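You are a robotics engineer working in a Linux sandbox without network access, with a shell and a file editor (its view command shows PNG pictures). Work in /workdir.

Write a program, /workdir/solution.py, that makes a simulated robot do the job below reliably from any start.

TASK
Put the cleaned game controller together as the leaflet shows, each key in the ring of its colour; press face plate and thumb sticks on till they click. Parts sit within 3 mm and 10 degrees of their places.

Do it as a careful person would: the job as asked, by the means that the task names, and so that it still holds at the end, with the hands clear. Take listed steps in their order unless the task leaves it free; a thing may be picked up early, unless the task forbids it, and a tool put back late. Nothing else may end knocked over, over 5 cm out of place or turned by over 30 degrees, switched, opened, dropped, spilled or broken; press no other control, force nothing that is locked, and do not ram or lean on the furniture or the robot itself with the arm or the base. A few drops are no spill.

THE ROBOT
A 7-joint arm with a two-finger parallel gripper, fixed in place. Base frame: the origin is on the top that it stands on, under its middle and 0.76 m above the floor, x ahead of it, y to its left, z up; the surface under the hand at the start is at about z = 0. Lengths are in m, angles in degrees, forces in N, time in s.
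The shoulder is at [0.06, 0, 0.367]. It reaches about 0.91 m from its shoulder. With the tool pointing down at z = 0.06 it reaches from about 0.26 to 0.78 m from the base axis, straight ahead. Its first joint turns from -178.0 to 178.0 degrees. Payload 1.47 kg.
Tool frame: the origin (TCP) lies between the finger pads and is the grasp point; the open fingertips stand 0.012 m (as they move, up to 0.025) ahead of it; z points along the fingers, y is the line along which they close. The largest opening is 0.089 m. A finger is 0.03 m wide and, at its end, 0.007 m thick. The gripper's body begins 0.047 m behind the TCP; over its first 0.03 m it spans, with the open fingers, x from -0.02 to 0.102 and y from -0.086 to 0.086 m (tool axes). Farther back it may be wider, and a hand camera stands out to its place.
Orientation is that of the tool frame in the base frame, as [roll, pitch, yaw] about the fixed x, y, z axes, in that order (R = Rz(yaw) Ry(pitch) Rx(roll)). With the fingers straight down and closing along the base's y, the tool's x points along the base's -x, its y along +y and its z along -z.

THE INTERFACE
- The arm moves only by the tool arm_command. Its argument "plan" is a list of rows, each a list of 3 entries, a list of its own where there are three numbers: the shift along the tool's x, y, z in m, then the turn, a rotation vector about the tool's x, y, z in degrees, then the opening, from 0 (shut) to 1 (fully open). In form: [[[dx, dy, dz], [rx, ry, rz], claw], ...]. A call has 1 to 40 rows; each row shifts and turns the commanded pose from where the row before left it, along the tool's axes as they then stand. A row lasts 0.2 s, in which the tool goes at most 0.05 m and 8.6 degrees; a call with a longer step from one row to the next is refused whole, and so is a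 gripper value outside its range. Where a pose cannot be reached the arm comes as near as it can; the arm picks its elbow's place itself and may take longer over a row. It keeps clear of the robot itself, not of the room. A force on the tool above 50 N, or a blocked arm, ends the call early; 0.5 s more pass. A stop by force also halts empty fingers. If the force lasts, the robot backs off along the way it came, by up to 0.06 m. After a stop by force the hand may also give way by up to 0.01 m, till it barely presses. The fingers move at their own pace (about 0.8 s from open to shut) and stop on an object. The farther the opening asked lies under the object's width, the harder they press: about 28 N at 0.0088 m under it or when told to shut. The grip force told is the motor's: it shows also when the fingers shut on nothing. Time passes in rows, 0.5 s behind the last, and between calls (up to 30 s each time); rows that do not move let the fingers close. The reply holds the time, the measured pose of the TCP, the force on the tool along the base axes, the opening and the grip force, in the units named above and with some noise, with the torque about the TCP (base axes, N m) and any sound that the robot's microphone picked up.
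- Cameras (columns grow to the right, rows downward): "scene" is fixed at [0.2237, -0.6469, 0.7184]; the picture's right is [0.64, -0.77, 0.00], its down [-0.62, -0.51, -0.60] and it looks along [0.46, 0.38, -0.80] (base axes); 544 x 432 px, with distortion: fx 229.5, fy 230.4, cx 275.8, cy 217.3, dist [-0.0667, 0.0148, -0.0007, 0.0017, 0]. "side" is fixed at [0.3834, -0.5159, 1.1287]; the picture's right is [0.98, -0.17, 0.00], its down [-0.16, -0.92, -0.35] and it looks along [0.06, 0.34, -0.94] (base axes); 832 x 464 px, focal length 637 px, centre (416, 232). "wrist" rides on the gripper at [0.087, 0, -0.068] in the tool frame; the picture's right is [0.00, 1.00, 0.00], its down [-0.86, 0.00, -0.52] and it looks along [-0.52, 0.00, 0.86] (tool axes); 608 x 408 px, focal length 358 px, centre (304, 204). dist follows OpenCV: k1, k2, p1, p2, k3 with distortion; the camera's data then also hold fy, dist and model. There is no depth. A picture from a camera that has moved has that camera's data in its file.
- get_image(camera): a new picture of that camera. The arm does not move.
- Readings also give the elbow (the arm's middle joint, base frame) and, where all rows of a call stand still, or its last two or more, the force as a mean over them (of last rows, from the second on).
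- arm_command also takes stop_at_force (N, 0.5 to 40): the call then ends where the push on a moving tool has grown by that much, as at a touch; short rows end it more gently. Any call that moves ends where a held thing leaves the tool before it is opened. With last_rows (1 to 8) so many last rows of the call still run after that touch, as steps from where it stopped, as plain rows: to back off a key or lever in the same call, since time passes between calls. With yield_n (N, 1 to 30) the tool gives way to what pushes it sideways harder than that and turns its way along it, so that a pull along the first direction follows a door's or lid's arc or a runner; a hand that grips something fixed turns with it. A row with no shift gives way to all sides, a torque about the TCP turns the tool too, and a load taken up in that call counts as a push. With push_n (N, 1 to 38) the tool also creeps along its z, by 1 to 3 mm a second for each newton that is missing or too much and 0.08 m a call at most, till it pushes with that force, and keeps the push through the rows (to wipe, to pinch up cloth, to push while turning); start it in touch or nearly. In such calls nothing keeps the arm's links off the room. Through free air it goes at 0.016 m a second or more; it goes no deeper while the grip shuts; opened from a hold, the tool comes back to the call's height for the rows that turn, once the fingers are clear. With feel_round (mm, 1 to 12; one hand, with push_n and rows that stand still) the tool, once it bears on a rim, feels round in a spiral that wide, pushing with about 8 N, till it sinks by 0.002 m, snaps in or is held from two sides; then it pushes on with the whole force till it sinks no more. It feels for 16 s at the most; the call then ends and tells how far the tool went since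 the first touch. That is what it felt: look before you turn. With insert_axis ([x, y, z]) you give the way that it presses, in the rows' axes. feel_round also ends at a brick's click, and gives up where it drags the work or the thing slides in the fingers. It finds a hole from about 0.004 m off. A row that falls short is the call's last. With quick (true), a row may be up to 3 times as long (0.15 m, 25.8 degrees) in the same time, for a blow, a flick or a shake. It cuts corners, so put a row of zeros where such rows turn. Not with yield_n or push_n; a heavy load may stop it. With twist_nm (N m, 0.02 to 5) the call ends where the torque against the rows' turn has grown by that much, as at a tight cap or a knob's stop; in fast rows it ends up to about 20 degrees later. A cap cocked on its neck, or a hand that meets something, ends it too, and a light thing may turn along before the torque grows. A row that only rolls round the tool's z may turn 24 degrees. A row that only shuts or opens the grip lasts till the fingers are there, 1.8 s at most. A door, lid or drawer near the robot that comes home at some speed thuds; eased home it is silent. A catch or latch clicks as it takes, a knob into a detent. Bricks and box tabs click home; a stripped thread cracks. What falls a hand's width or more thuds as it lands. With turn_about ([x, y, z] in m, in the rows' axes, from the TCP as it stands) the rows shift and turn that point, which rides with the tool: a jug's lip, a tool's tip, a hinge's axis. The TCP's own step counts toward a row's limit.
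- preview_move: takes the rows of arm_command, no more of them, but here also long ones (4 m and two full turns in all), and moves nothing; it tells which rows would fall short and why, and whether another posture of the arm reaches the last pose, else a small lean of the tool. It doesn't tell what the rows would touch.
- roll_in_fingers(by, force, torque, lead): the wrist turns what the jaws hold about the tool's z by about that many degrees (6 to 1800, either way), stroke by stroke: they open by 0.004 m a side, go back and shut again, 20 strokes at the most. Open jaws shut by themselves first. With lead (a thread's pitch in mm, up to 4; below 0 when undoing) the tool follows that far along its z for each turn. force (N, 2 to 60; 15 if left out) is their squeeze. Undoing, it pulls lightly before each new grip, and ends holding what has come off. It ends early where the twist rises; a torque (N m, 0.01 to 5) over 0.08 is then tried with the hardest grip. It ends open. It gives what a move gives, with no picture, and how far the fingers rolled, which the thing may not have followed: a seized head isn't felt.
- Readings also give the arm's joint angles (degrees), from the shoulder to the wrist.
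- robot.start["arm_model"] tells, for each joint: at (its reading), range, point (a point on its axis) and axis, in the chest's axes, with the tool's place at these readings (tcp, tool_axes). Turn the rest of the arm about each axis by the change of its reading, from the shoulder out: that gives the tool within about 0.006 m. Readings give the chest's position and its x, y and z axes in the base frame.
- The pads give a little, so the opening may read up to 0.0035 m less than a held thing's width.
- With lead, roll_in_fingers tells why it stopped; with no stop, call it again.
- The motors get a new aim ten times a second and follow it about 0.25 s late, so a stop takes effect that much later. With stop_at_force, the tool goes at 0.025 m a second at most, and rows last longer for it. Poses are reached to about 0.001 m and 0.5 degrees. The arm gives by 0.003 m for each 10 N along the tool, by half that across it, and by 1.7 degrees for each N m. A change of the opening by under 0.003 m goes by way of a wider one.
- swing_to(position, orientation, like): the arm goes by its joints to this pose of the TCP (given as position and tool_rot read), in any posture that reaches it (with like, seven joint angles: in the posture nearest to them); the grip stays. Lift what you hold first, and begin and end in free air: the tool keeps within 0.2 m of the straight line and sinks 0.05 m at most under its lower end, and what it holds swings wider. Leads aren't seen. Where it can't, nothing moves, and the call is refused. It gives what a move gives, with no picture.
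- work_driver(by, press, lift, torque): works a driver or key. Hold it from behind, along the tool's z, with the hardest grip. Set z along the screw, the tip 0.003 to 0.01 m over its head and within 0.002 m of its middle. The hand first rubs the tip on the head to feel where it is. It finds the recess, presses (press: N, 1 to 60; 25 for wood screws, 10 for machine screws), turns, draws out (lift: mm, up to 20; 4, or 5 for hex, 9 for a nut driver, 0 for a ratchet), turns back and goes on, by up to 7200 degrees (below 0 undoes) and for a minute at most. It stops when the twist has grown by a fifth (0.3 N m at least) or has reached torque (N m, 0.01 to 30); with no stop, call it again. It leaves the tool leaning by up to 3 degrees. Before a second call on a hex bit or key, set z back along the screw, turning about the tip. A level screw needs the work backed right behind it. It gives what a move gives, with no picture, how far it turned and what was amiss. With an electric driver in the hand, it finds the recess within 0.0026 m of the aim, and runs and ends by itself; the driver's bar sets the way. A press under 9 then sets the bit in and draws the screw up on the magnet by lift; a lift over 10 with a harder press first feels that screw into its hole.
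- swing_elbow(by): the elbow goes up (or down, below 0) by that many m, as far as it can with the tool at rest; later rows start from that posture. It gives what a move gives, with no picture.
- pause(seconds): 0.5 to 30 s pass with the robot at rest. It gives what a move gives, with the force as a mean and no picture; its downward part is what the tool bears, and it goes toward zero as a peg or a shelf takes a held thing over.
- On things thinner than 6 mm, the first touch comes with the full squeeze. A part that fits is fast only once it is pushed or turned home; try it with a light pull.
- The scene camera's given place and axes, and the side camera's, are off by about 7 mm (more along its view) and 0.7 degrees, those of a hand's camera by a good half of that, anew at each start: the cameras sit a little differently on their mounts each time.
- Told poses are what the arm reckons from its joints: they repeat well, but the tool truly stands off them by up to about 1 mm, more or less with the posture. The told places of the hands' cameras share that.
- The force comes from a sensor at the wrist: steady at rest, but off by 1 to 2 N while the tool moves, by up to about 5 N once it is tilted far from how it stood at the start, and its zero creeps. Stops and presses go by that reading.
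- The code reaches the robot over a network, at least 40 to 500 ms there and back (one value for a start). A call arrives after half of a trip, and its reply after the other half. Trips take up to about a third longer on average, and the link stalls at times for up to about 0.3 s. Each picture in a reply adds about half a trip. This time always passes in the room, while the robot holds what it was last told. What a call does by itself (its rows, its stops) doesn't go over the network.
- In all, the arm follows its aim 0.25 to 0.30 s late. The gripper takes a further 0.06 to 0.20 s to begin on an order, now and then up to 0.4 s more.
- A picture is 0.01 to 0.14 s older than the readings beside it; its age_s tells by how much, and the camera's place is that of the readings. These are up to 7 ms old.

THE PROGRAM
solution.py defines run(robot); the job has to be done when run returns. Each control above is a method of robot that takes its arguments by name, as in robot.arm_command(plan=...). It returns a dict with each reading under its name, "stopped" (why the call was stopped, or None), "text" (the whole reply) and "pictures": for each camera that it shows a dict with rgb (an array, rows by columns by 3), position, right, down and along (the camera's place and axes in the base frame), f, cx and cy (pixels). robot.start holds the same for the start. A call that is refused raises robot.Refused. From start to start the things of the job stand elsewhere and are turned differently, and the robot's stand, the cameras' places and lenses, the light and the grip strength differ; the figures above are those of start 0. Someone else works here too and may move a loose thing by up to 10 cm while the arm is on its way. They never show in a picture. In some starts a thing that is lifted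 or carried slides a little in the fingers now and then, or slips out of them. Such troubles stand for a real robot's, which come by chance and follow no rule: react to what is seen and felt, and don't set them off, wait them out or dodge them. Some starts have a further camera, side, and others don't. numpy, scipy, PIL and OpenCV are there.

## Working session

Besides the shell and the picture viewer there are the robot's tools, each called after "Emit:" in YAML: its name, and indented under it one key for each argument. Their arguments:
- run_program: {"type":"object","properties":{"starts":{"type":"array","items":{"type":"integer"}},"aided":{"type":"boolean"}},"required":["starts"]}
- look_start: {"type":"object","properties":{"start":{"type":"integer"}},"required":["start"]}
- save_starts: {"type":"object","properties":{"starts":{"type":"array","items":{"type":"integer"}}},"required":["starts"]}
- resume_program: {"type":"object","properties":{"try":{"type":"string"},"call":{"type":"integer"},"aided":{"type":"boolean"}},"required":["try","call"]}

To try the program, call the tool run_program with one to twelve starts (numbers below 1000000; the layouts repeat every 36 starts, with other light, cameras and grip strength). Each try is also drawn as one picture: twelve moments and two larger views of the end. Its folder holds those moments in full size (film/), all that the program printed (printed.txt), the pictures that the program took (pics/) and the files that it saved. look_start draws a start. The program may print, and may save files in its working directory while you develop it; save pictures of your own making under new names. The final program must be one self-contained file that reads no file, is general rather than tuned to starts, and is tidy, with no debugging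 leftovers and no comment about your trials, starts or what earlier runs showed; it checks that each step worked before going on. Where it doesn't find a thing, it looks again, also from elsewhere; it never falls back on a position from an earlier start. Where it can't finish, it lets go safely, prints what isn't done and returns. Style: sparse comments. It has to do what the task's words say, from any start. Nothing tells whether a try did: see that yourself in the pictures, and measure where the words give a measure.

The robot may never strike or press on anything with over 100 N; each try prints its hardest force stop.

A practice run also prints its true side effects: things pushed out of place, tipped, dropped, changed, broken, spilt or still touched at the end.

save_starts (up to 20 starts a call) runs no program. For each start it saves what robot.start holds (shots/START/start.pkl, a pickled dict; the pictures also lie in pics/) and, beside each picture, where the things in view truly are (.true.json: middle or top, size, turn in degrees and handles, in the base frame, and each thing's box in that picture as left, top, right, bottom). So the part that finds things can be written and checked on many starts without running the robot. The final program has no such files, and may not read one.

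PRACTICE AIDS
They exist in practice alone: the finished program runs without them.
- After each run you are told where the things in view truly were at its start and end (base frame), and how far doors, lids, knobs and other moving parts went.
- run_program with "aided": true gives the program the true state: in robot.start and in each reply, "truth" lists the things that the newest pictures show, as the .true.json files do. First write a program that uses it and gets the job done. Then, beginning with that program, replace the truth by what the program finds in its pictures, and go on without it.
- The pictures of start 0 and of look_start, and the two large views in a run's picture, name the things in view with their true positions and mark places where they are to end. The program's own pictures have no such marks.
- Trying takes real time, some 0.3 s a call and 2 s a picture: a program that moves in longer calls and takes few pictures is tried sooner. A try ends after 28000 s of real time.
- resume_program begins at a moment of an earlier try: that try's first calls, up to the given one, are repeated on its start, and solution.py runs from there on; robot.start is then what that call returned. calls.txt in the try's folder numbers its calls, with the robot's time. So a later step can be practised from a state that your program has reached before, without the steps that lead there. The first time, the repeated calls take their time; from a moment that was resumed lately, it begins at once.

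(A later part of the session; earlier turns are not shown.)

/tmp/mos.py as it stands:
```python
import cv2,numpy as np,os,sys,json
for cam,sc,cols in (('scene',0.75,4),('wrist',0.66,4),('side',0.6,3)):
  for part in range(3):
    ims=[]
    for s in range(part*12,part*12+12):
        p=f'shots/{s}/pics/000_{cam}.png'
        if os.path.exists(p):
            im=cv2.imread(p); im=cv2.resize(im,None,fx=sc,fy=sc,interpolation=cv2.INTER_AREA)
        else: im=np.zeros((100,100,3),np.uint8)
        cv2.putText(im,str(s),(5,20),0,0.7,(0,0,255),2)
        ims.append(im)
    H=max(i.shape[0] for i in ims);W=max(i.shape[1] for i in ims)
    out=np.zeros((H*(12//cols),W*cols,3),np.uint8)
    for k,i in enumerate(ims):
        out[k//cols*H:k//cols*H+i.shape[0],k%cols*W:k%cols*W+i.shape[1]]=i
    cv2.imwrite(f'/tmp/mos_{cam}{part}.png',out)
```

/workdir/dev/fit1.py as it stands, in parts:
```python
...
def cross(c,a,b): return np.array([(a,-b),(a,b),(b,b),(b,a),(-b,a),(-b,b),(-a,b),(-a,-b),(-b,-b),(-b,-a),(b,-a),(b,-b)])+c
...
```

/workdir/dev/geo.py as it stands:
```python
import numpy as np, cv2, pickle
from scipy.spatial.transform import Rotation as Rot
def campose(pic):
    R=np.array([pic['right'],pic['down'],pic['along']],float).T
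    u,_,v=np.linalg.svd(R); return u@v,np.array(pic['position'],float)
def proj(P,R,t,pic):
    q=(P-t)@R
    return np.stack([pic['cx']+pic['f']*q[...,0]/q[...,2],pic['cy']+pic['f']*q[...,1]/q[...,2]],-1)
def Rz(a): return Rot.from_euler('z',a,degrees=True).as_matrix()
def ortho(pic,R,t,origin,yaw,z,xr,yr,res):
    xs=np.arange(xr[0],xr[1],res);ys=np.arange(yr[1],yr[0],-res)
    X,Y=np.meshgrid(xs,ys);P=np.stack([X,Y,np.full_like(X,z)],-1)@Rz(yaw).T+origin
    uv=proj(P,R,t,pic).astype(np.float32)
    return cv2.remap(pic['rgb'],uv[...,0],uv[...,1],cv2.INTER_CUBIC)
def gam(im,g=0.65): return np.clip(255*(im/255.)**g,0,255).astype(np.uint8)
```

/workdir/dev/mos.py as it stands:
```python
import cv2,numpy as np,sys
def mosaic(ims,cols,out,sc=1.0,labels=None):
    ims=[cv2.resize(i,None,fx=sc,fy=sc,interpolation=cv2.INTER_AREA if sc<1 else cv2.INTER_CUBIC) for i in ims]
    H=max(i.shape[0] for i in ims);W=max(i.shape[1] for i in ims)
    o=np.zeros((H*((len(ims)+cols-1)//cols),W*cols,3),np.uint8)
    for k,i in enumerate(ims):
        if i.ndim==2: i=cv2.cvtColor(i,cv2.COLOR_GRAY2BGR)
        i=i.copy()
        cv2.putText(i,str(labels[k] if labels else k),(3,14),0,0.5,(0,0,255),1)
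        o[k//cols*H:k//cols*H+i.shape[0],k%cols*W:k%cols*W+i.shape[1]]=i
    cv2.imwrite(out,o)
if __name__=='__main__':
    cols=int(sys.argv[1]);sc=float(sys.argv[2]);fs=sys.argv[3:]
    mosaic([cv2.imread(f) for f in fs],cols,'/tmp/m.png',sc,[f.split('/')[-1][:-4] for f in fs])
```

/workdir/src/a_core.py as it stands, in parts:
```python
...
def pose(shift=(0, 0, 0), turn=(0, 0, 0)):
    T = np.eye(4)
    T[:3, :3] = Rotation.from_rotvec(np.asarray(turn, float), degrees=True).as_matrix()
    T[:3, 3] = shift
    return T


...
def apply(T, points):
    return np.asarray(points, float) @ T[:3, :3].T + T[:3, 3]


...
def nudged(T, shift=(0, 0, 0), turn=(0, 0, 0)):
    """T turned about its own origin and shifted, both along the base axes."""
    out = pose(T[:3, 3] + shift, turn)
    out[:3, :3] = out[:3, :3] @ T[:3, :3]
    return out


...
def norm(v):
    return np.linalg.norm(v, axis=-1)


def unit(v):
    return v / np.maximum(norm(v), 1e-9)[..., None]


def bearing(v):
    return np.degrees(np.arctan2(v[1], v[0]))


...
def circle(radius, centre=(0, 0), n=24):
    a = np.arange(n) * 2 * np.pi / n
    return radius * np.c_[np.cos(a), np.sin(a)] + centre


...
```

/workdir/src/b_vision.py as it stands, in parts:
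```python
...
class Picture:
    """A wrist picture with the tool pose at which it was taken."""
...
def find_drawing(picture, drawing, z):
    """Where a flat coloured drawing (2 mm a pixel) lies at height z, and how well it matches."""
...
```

View /tmp/m.png

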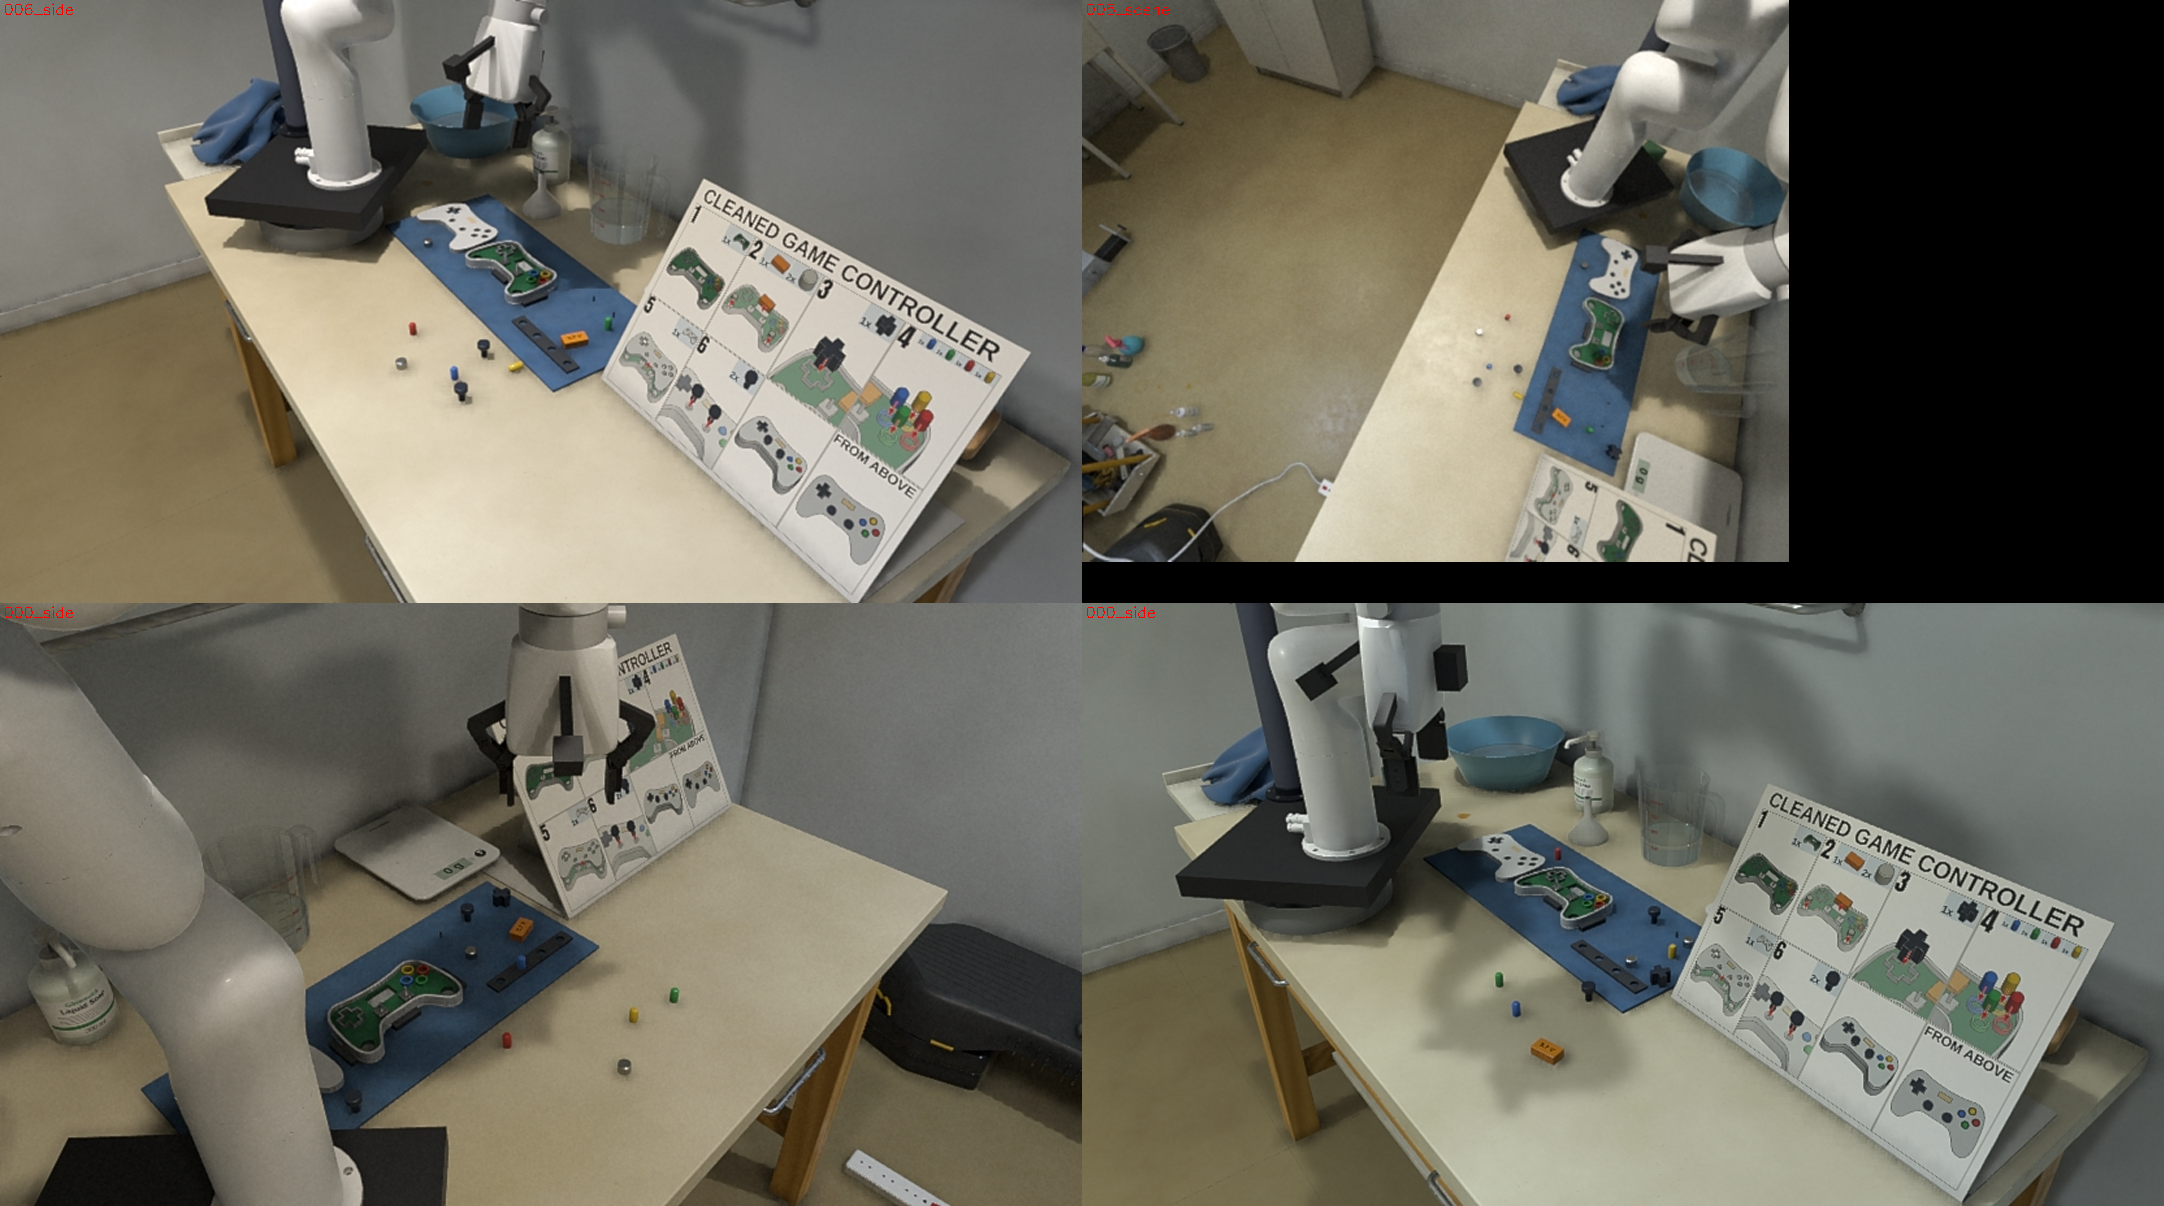

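```bash
cd /workdir && cat > dev/layouts.py <<'E'
import pickle,json,numpy as np,glob,os,sys
sys.path.insert(0,'/workdir/dev')
def truth(s):
    out=[]
    for f in glob.glob(f'/workdir/shots/{s}/pics/*.true.json'):
        d=json.load(open(f)); d=d if isinstance(d,list) else d.get('things',d)
        for t in d:
            if not any(t['name']==u['name'] and np.allclose(t.get('centre',0),u.get('centre',0),atol=.003) for u in out): out.append(t)
    return out
if __name__=='__main__':
    for s in range(36):
        t=truth(s); g=lambda n:[(x['centre'],x['yaw']) for x in t if x['name']==n]
        print(s,g('controller shell'),g('face plate'))
E
python3 dev/layouts.py; python3 -c "
import pickle
d=pickle.load(open('shots/9/start.pkl','rb'));print({k:v for k,v in d['pictures']['scene'].items() if k!='rgb'})"; python3 dev/mos.py 2 2 shots/9/pics/000_scene.png shots/3/pics/000_scene.png shots/14/pics/000_scene.png shots/25/pics/000_scene.png
```

```text
0 [([0.349, -0.011, 0.022], -45.0)] [([0.22, 0.117, 0.011], -45.0)]
1 [] [([0.362, 0.046, 0.011], -45.0)]
2 [([0.491, -0.082, 0.022], -45.0)] [([0.362, 0.046, 0.011], -45.0)]
3 [] []
4 [] []
5 [] []
6 [] [([0.307, 0.103, 0.011], -135.0)]
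7 [] []
8 [([0.455, -0.047, 0.022], -45.0)] [([0.326, 0.082, 0.011], -45.0)]
9 [] []
10 [] []
11 [] []
12 [] [([0.212, 0.164, 0.011], -132.0)]
13 [] [([0.256, 0.082, 0.011], -45.0)]
14 [([0.42, -0.012, 0.022], -45.0)] [([0.291, 0.117, 0.011], -45.0)]
15 [] []
16 [] []
17 [] [([0.22, 0.117, 0.011], -45.0)]
18 [([0.239, -0.255, 0.022], -90.0)] [([0.239, -0.073, 0.011], -90.0)]
19 [([0.384, -0.047, 0.022], -45.0)] [([0.256, 0.082, 0.011], -45.0)]
20 [] []
21 [([0.455, -0.047, 0.022], -45.0)] [([0.326, 0.082, 0.011], -45.0)]
22 [] []
23 [] []
24 [([0.455, -0.117, 0.022], -45.0)] [([0.326, 0.011, 0.011], -45.0)]
25 [] []
26 [([0.491, -0.082, 0.022], -45.0)] [([0.362, 0.047, 0.011], -45.0)]
27 [] [([0.256, 0.153, 0.011], -45.0)]
28 [([0.384, 0.024, 0.022], -45.0)] [([0.256, 0.153, 0.011], -45.0)]
29 [([0.384, -0.118, 0.022], -45.0)] [([0.256, 0.011, 0.011], -45.0)]
30 [] []
31 [([0.455, -0.047, 0.022], -45.0)] [([0.326, 0.082, 0.011], -45.0)]
32 [] []
33 [([0.384, -0.047, 0.022], -45.0)] [([0.256, 0.082, 0.011], -45.0)]
34 [] [([0.362, 0.046, 0.011], -45.0)]
35 [] [([0.256, 0.011, 0.011], -45.0)]
{'position': array([ 0.4011, -0.6422,  0.7238]), 'right': array([ 0.989 , -0.1482,  0.    ]), 'down': array([-0.0402, -0.2684, -0.9625]), 'along': array([ 0.1426,  0.9518, -0.2714]), 'f': 250.6, 'cx': 275.8, 'cy': 217.3, 'fy': 251.6, 'dist': array([-0.0667,  0.0148, -0.0007,  0.0017,  0.    ]), 'model': 'radial', 'age_s': 0.07}
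```

View /tmp/m.png

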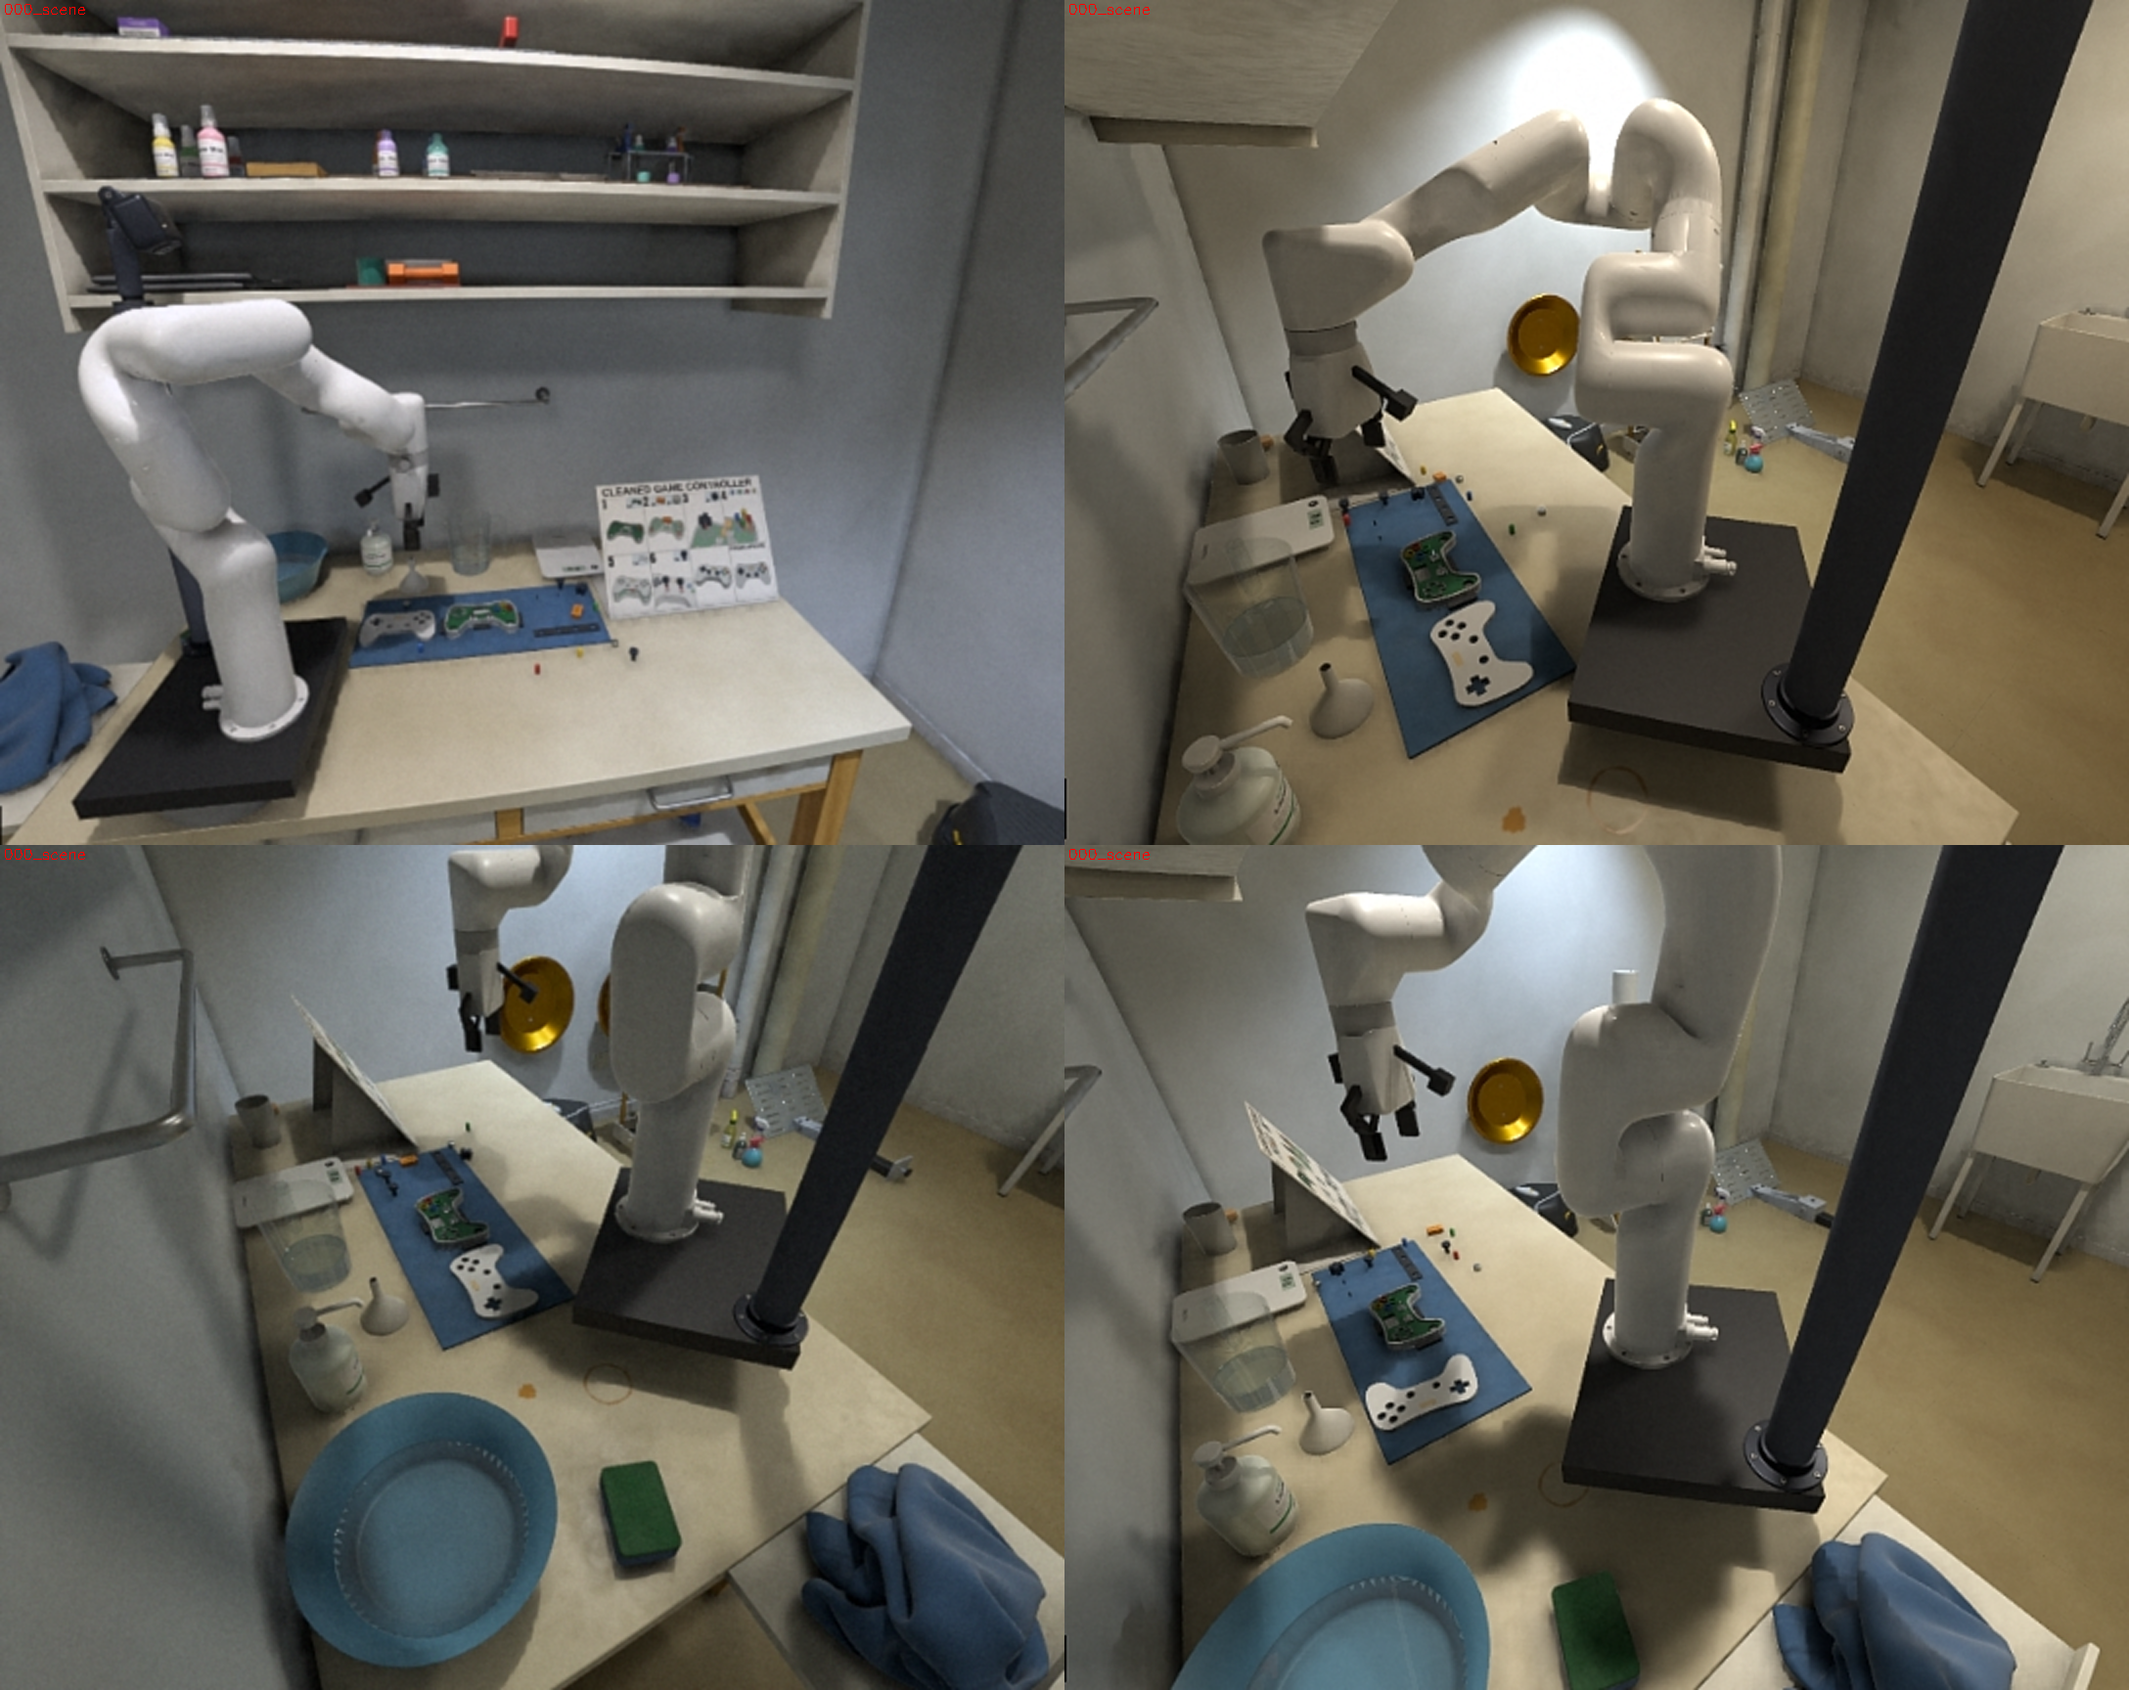

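```bash
cd /workdir && cat src/[a-z]_*.py > /tmp/lib.py && cat > dev/matposes.py <<'E'
import sys; sys.path[:0]=['/tmp','/workdir/dev']
from lib import *
from geo import campose
import pickle
res={}
for s in range(36):
    d=pickle.load(open(f'/workdir/shots/{s}/start.pkl','rb')); p=d['pictures']['side']
    R,t=campose(p); C=np.eye(4); C[:3,:3]=R; C[:3,3]=t*1000
    pic=Picture(p,C,80,np.eye(4)); pic.fingers[:]=False
    best=(0,None)
    for c in ((416,232),(300,232),(416,150)):
        pic2=pic
        old=pic.on_level
        pic.on_level=lambda px,z,c=c,old=old: old(np.array(c,float),z)
        T,m=find_drawing(pic,SHELL_DRAWING,24); pic.on_level=old
        if m>best[0]: best=(m,T)
    m,T=best; yaw=bearing(T[:3,0]); y0=round(yaw/45)*45
    b=apply(inv(pose(T[:3,3],(0,0,y0))),(0,0,0))
    print(s,round(m,2),np.round(T[:2,3]),round(yaw),np.round(b[:2]))
    bs=np.array([round((b[0]+5)/50)*50-5,round((b[1]+39)/50)*50-39,0])
    T=pose(turn=(0,0,y0)); T[:3,3]=-T[:3,:3]@bs; T[2,3]=6; res[s]=T
pickle.dump(res,open('/workdir/dev/matposes.pkl','wb'))
E
python3 dev/matposes.py
```

```text
0 0.65 [353. -15.] -44 [-260. -239.]
1 0.69 [500. -85.] -44 [-413. -293.]
2 0.73 [492. -82.] -44 [-406. -290.]
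3 0.65 [411. -18.] -44 [-303. -278.]
4 0.67 [489. -84.] -44 [-405. -287.]
5 0.73 [490. -87.] -44 [-407. -285.]
6 0.69 [420. -16.] -44 [-308. -286.]
7 0.67 [425. -80.] -44 [-357. -244.]
8 0.43 [ 296. -496.] 148 [ 560. -141.]
9 0.8 [401. 293.] 0 [-401. -293.]
10 0.65 [492. -80.] -44 [-404. -291.]
11 0.68 [386.  28.] -44 [-253. -293.]
12 0.73 [340.  -4.] -44 [-243. -238.]
13 0.6 [379. -34.] -44 [-292. -244.]
14 0.46 [412. -10.] -44 [-298. -285.]
15 0.71 [407. 280.] 0 [-407. -280.]
16 0.67 [387. -43.] -44 [-304. -243.]
17 0.71 [349. -13.] -44 [-256. -238.]
18 0.74 [ 233. -258.] -88 [-258. -233.]
19 0.7 [379. -46.] -44 [-301. -236.]
20 0.73 [454. -54.] -44 [-359. -283.]
21 0.67 [457. -44.] -44 [-354. -292.]
22 0.69 [390. -38.] -44 [-302. -249.]
23 0.72 [ 456. -112.] -44 [-401. -243.]
24 0.54 [ 457. -120.] -44 [-408. -239.]
25 0.68 [488. -83.] -44 [-403. -286.]
26 0.58 [490. -87.] -44 [-408. -285.]
27 0.51 [372.  19.] -44 [-250. -276.]
28 0.73 [377.  19.] -44 [-253. -280.]
29 0.59 [ 386. -123.] -44 [-360. -186.]
30 0.7 [444. -42.] -44 [-344. -284.]
31 0.66 [454. -29.] -44 [-342. -301.]
32 0.7 [491. -79.] -44 [-403. -291.]
33 0.58 [384. -49.] -44 [-306. -237.]
34 0.57 [499. -76.] -44 [-406. -299.]
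35 0.53 [ 383. -118.] -44 [-354. -188.]
```

```bash
cd /workdir && cat > dev/shelf.py <<'E'
import sys; sys.path[:0]=['/tmp','/workdir/dev']
from lib import *
from geo import campose
import pickle
M=pickle.load(open('/workdir/dev/matposes.pkl','rb')); M[8]=M[21]; pickle.dump(M,open('/workdir/dev/matposes.pkl','wb'))
def cam(s,name):
    d=pickle.load(open(f'/workdir/shots/{s}/start.pkl','rb')); p=d['pictures'][name]
    R,t=campose(p); K=np.array([[p['f'],0,p['cx']],[0,p.get('fy',p['f']),p['cy']],[0,0,1]])
    return d,p,R,t*1000,K,np.array(p.get('dist',np.zeros(5)),float)
def ray(s,name,px,frame=True):
    d,p,R,t,K,D=cam(s,name); x=cv2.undistortPoints(np.array([[px]],float),K,D)[0,0]
    T=inv(nudged(M[s],(0,0,-6))) if frame else np.eye(4); return apply(T,t),T[:3,:3]@R@unit(np.r_[x,1])
def tri(obs,frame=True):
    rs=[ray(*o,frame) for o in obs]; A=sum(np.eye(3)-np.outer(d,d) for _,d in rs); b=sum((np.eye(3)-np.outer(d,d))@o for o,d in rs)
    P=np.linalg.solve(A,b); return P.round(),[round(norm(np.cross(P-o,d)),1) for o,d in rs]
def proj(s,name,P):
    d,p,R,t,K,D=cam(s,name); q=(np.asarray(P,float)-t)@R; q=q[q[:,2]>50]
    if not len(q): return np.zeros((0,2))
    q=q[norm(q[:,:2]/q[:,2:])<1.7]
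    if not len(q): return np.zeros((0,2))
    return cv2.projectPoints(q,np.zeros(3),np.zeros(3),K,D)[0][:,0]
if __name__=='__main__':
    print('right front',tri([(9,'scene',(423.8,162.5)),(3,'scene',(129.2,75.2)),(25,'scene',(90.3,28.3))]))
    print('right back',tri([(9,'scene',(374.4,159)),(3,'scene',(17.2,73.2))]))
    print('board',tri([(9,'scene',(421.8,152.4)),(3,'scene',(128.7,64.6))]))
    P,_=tri([(9,'scene',(423.8,162.5)),(3,'scene',(129.2,75.2)),(25,'scene',(90.3,28.3))])
    o,d=ray(9,'scene',(36.3,169)); print('left front',o+d*(P[1]-o[1])/d[1])
    o,d=ray(3,'scene',((1830-1078)/1.982,715/1.982),False); print('pole',o+d*(105-o[2])/d[2])
E
python3 dev/shelf.py
```

```text
right front (array([741., -14., 663.]), [np.float64(4.0), np.float64(6.8), np.float64(7.9)])
right back (array([740., 373., 662.]), [np.float64(1.2), np.float64(1.2)])
board (array([726., -13., 704.]), [np.float64(2.3), np.float64(2.3)])
left front [-681.12226843  -14.          663.4777807 ]
pole [-84.72065884 173.57707556 105.        ]
```

```bash
cd /workdir && cat > dev/links.py <<'E'
import sys; sys.path[:0]=['/tmp','/workdir/dev']
from shelf import *
from mos import mosaic
ims=[]
for s,name in ((9,'scene'),(3,'scene'),(0,'side'),(2,'side'),(20,'side'),(12,'side')):
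    d,p,R,t,K,D=cam(s,name); m=d['arm_model']; P=np.array(m['point'])*1000+(0,0,367); A=np.array(m['axis'])
    im=cv2.resize(p['rgb'][...,::-1],None,fx=1.5,fy=1.5)
    def sph(c,r,col=(0,0,255)):
        u=unit(np.cross(c-t,UP)); v=unit(np.cross(u,c-t)); pts=c+circle(r,n=40)@np.array([u,v])
        q=proj(s,name,pts)
        if len(q)==40: cv2.polylines(im,[np.round((q+.5)*1.5-.5).astype(np.int32)],True,col,1)
    sph(P[3]+A[3]*85,48); sph(P[3]-A[3]*40,48,(0,255,0)); sph(P[3],5)
    w=P[5]; fa=A[4]
    sph(w-fa*170,50,(255,0,0)); sph(w-fa*200+A[3]*50,50,(255,0,0))
    sph(w+A[5]*40,48); sph(w-A[5]*40,48,(0,255,0)); sph(w,5)
    fl=P[6]-A[6]*((P[6]-w)@A[6]); sph(fl,48,(255,255,0))
    if s==9: print(P,A,m['tcp'],m['at'])
    ims.append(im)
mosaic(ims,2,'/tmp/m.png',0.8)
E
python3 dev/links.py
```

```text
Traceback (most recent call last):
  File "/workdir/dev/links.py", line 3, in <module>
    from mos import mosaic
ImportError: cannot import name 'mosaic' from 'mos' (/tmp/mos.py)
```

View /tmp/m.png

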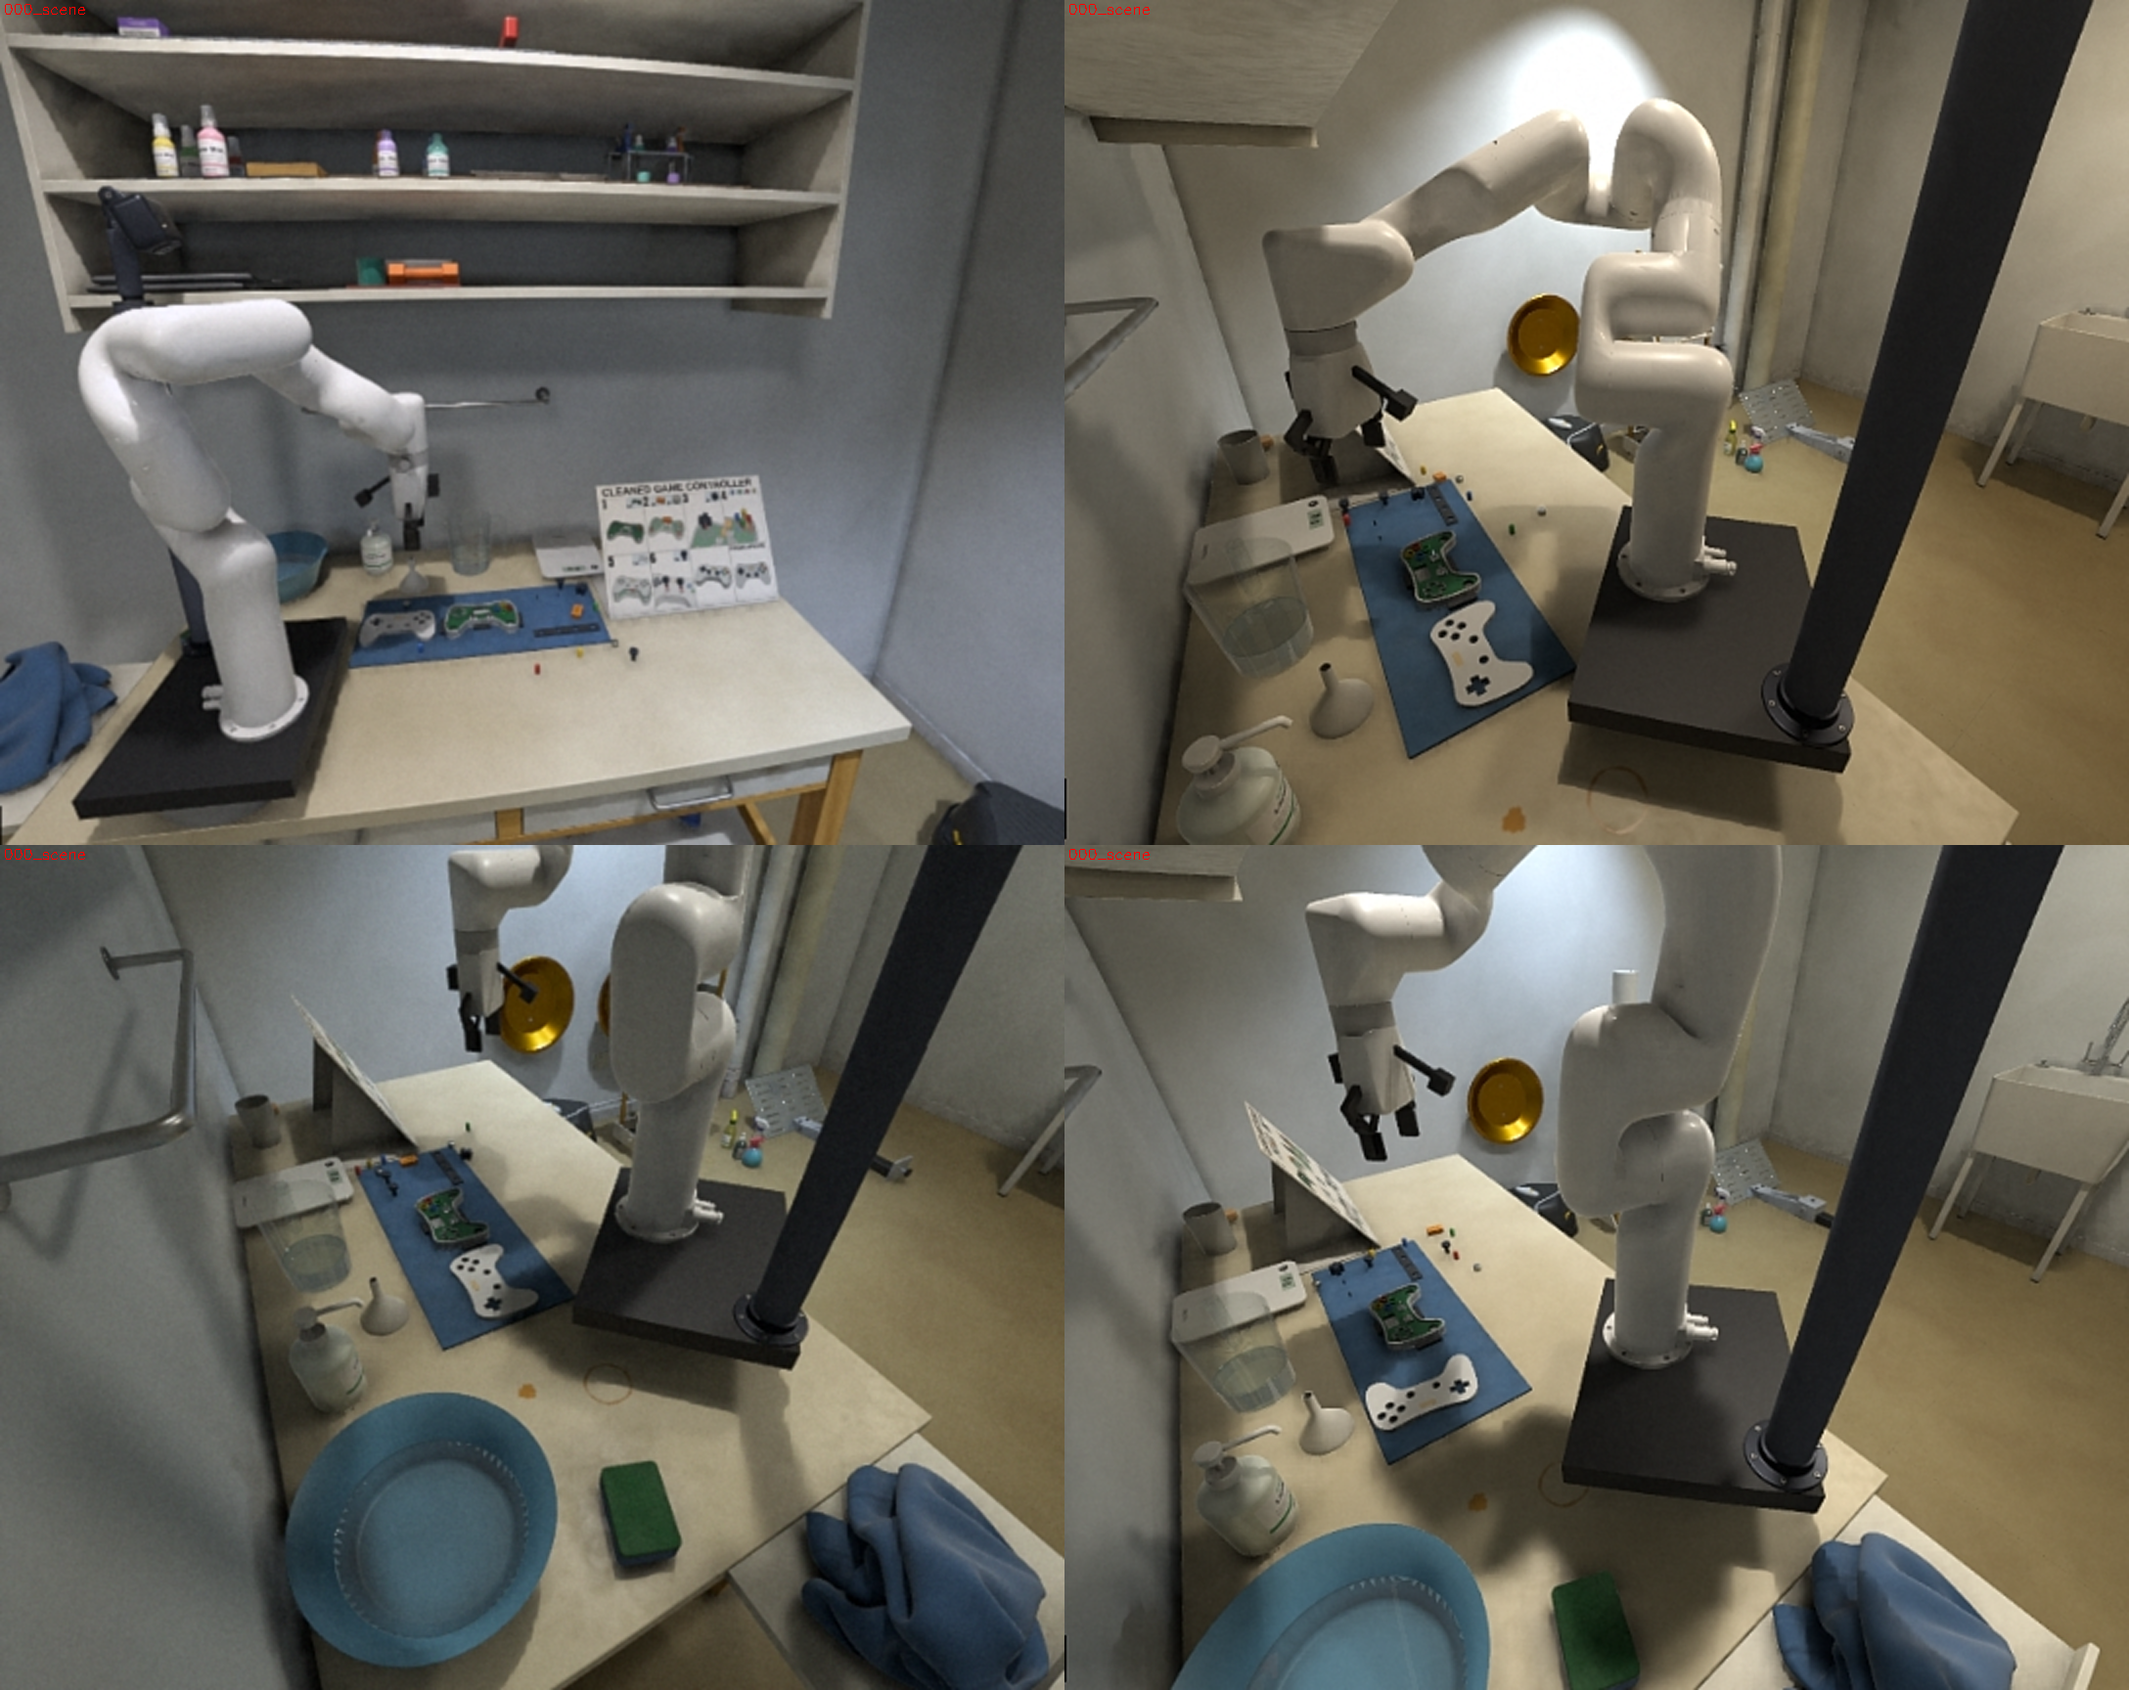

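```bash
cd /workdir && rm -f /tmp/mos.py /tmp/geo.py && python3 dev/links.py
```

```text
[[ 60.    0.  367. ]
 [ 60.    0.  367. ]
 [ -2.2 -59.1 647.2]
 [ 29.1 -19.8 662.4]
 [228.5 214.7 493.5]
 [228.5 214.7 493.5]
 [278.5 272.  396.5]] [[ 0.000e+00  0.000e+00  1.000e+00]
 [-6.893e-01  7.245e-01  0.000e+00]
 [-2.122e-01 -2.019e-01  9.562e-01]
 [-7.749e-01  6.309e-01 -3.870e-02]
 [ 4.925e-01  5.642e-01 -6.626e-01]
 [-7.535e-01  6.575e-01 -2.000e-04]
 [ 2.000e-04 -1.000e-04 -1.000e+00]] [0.2785, 0.2719, -0.1203] [43.58, -17.03, 7.6, 148.43, 2.95, 48.5, -131.13]
```

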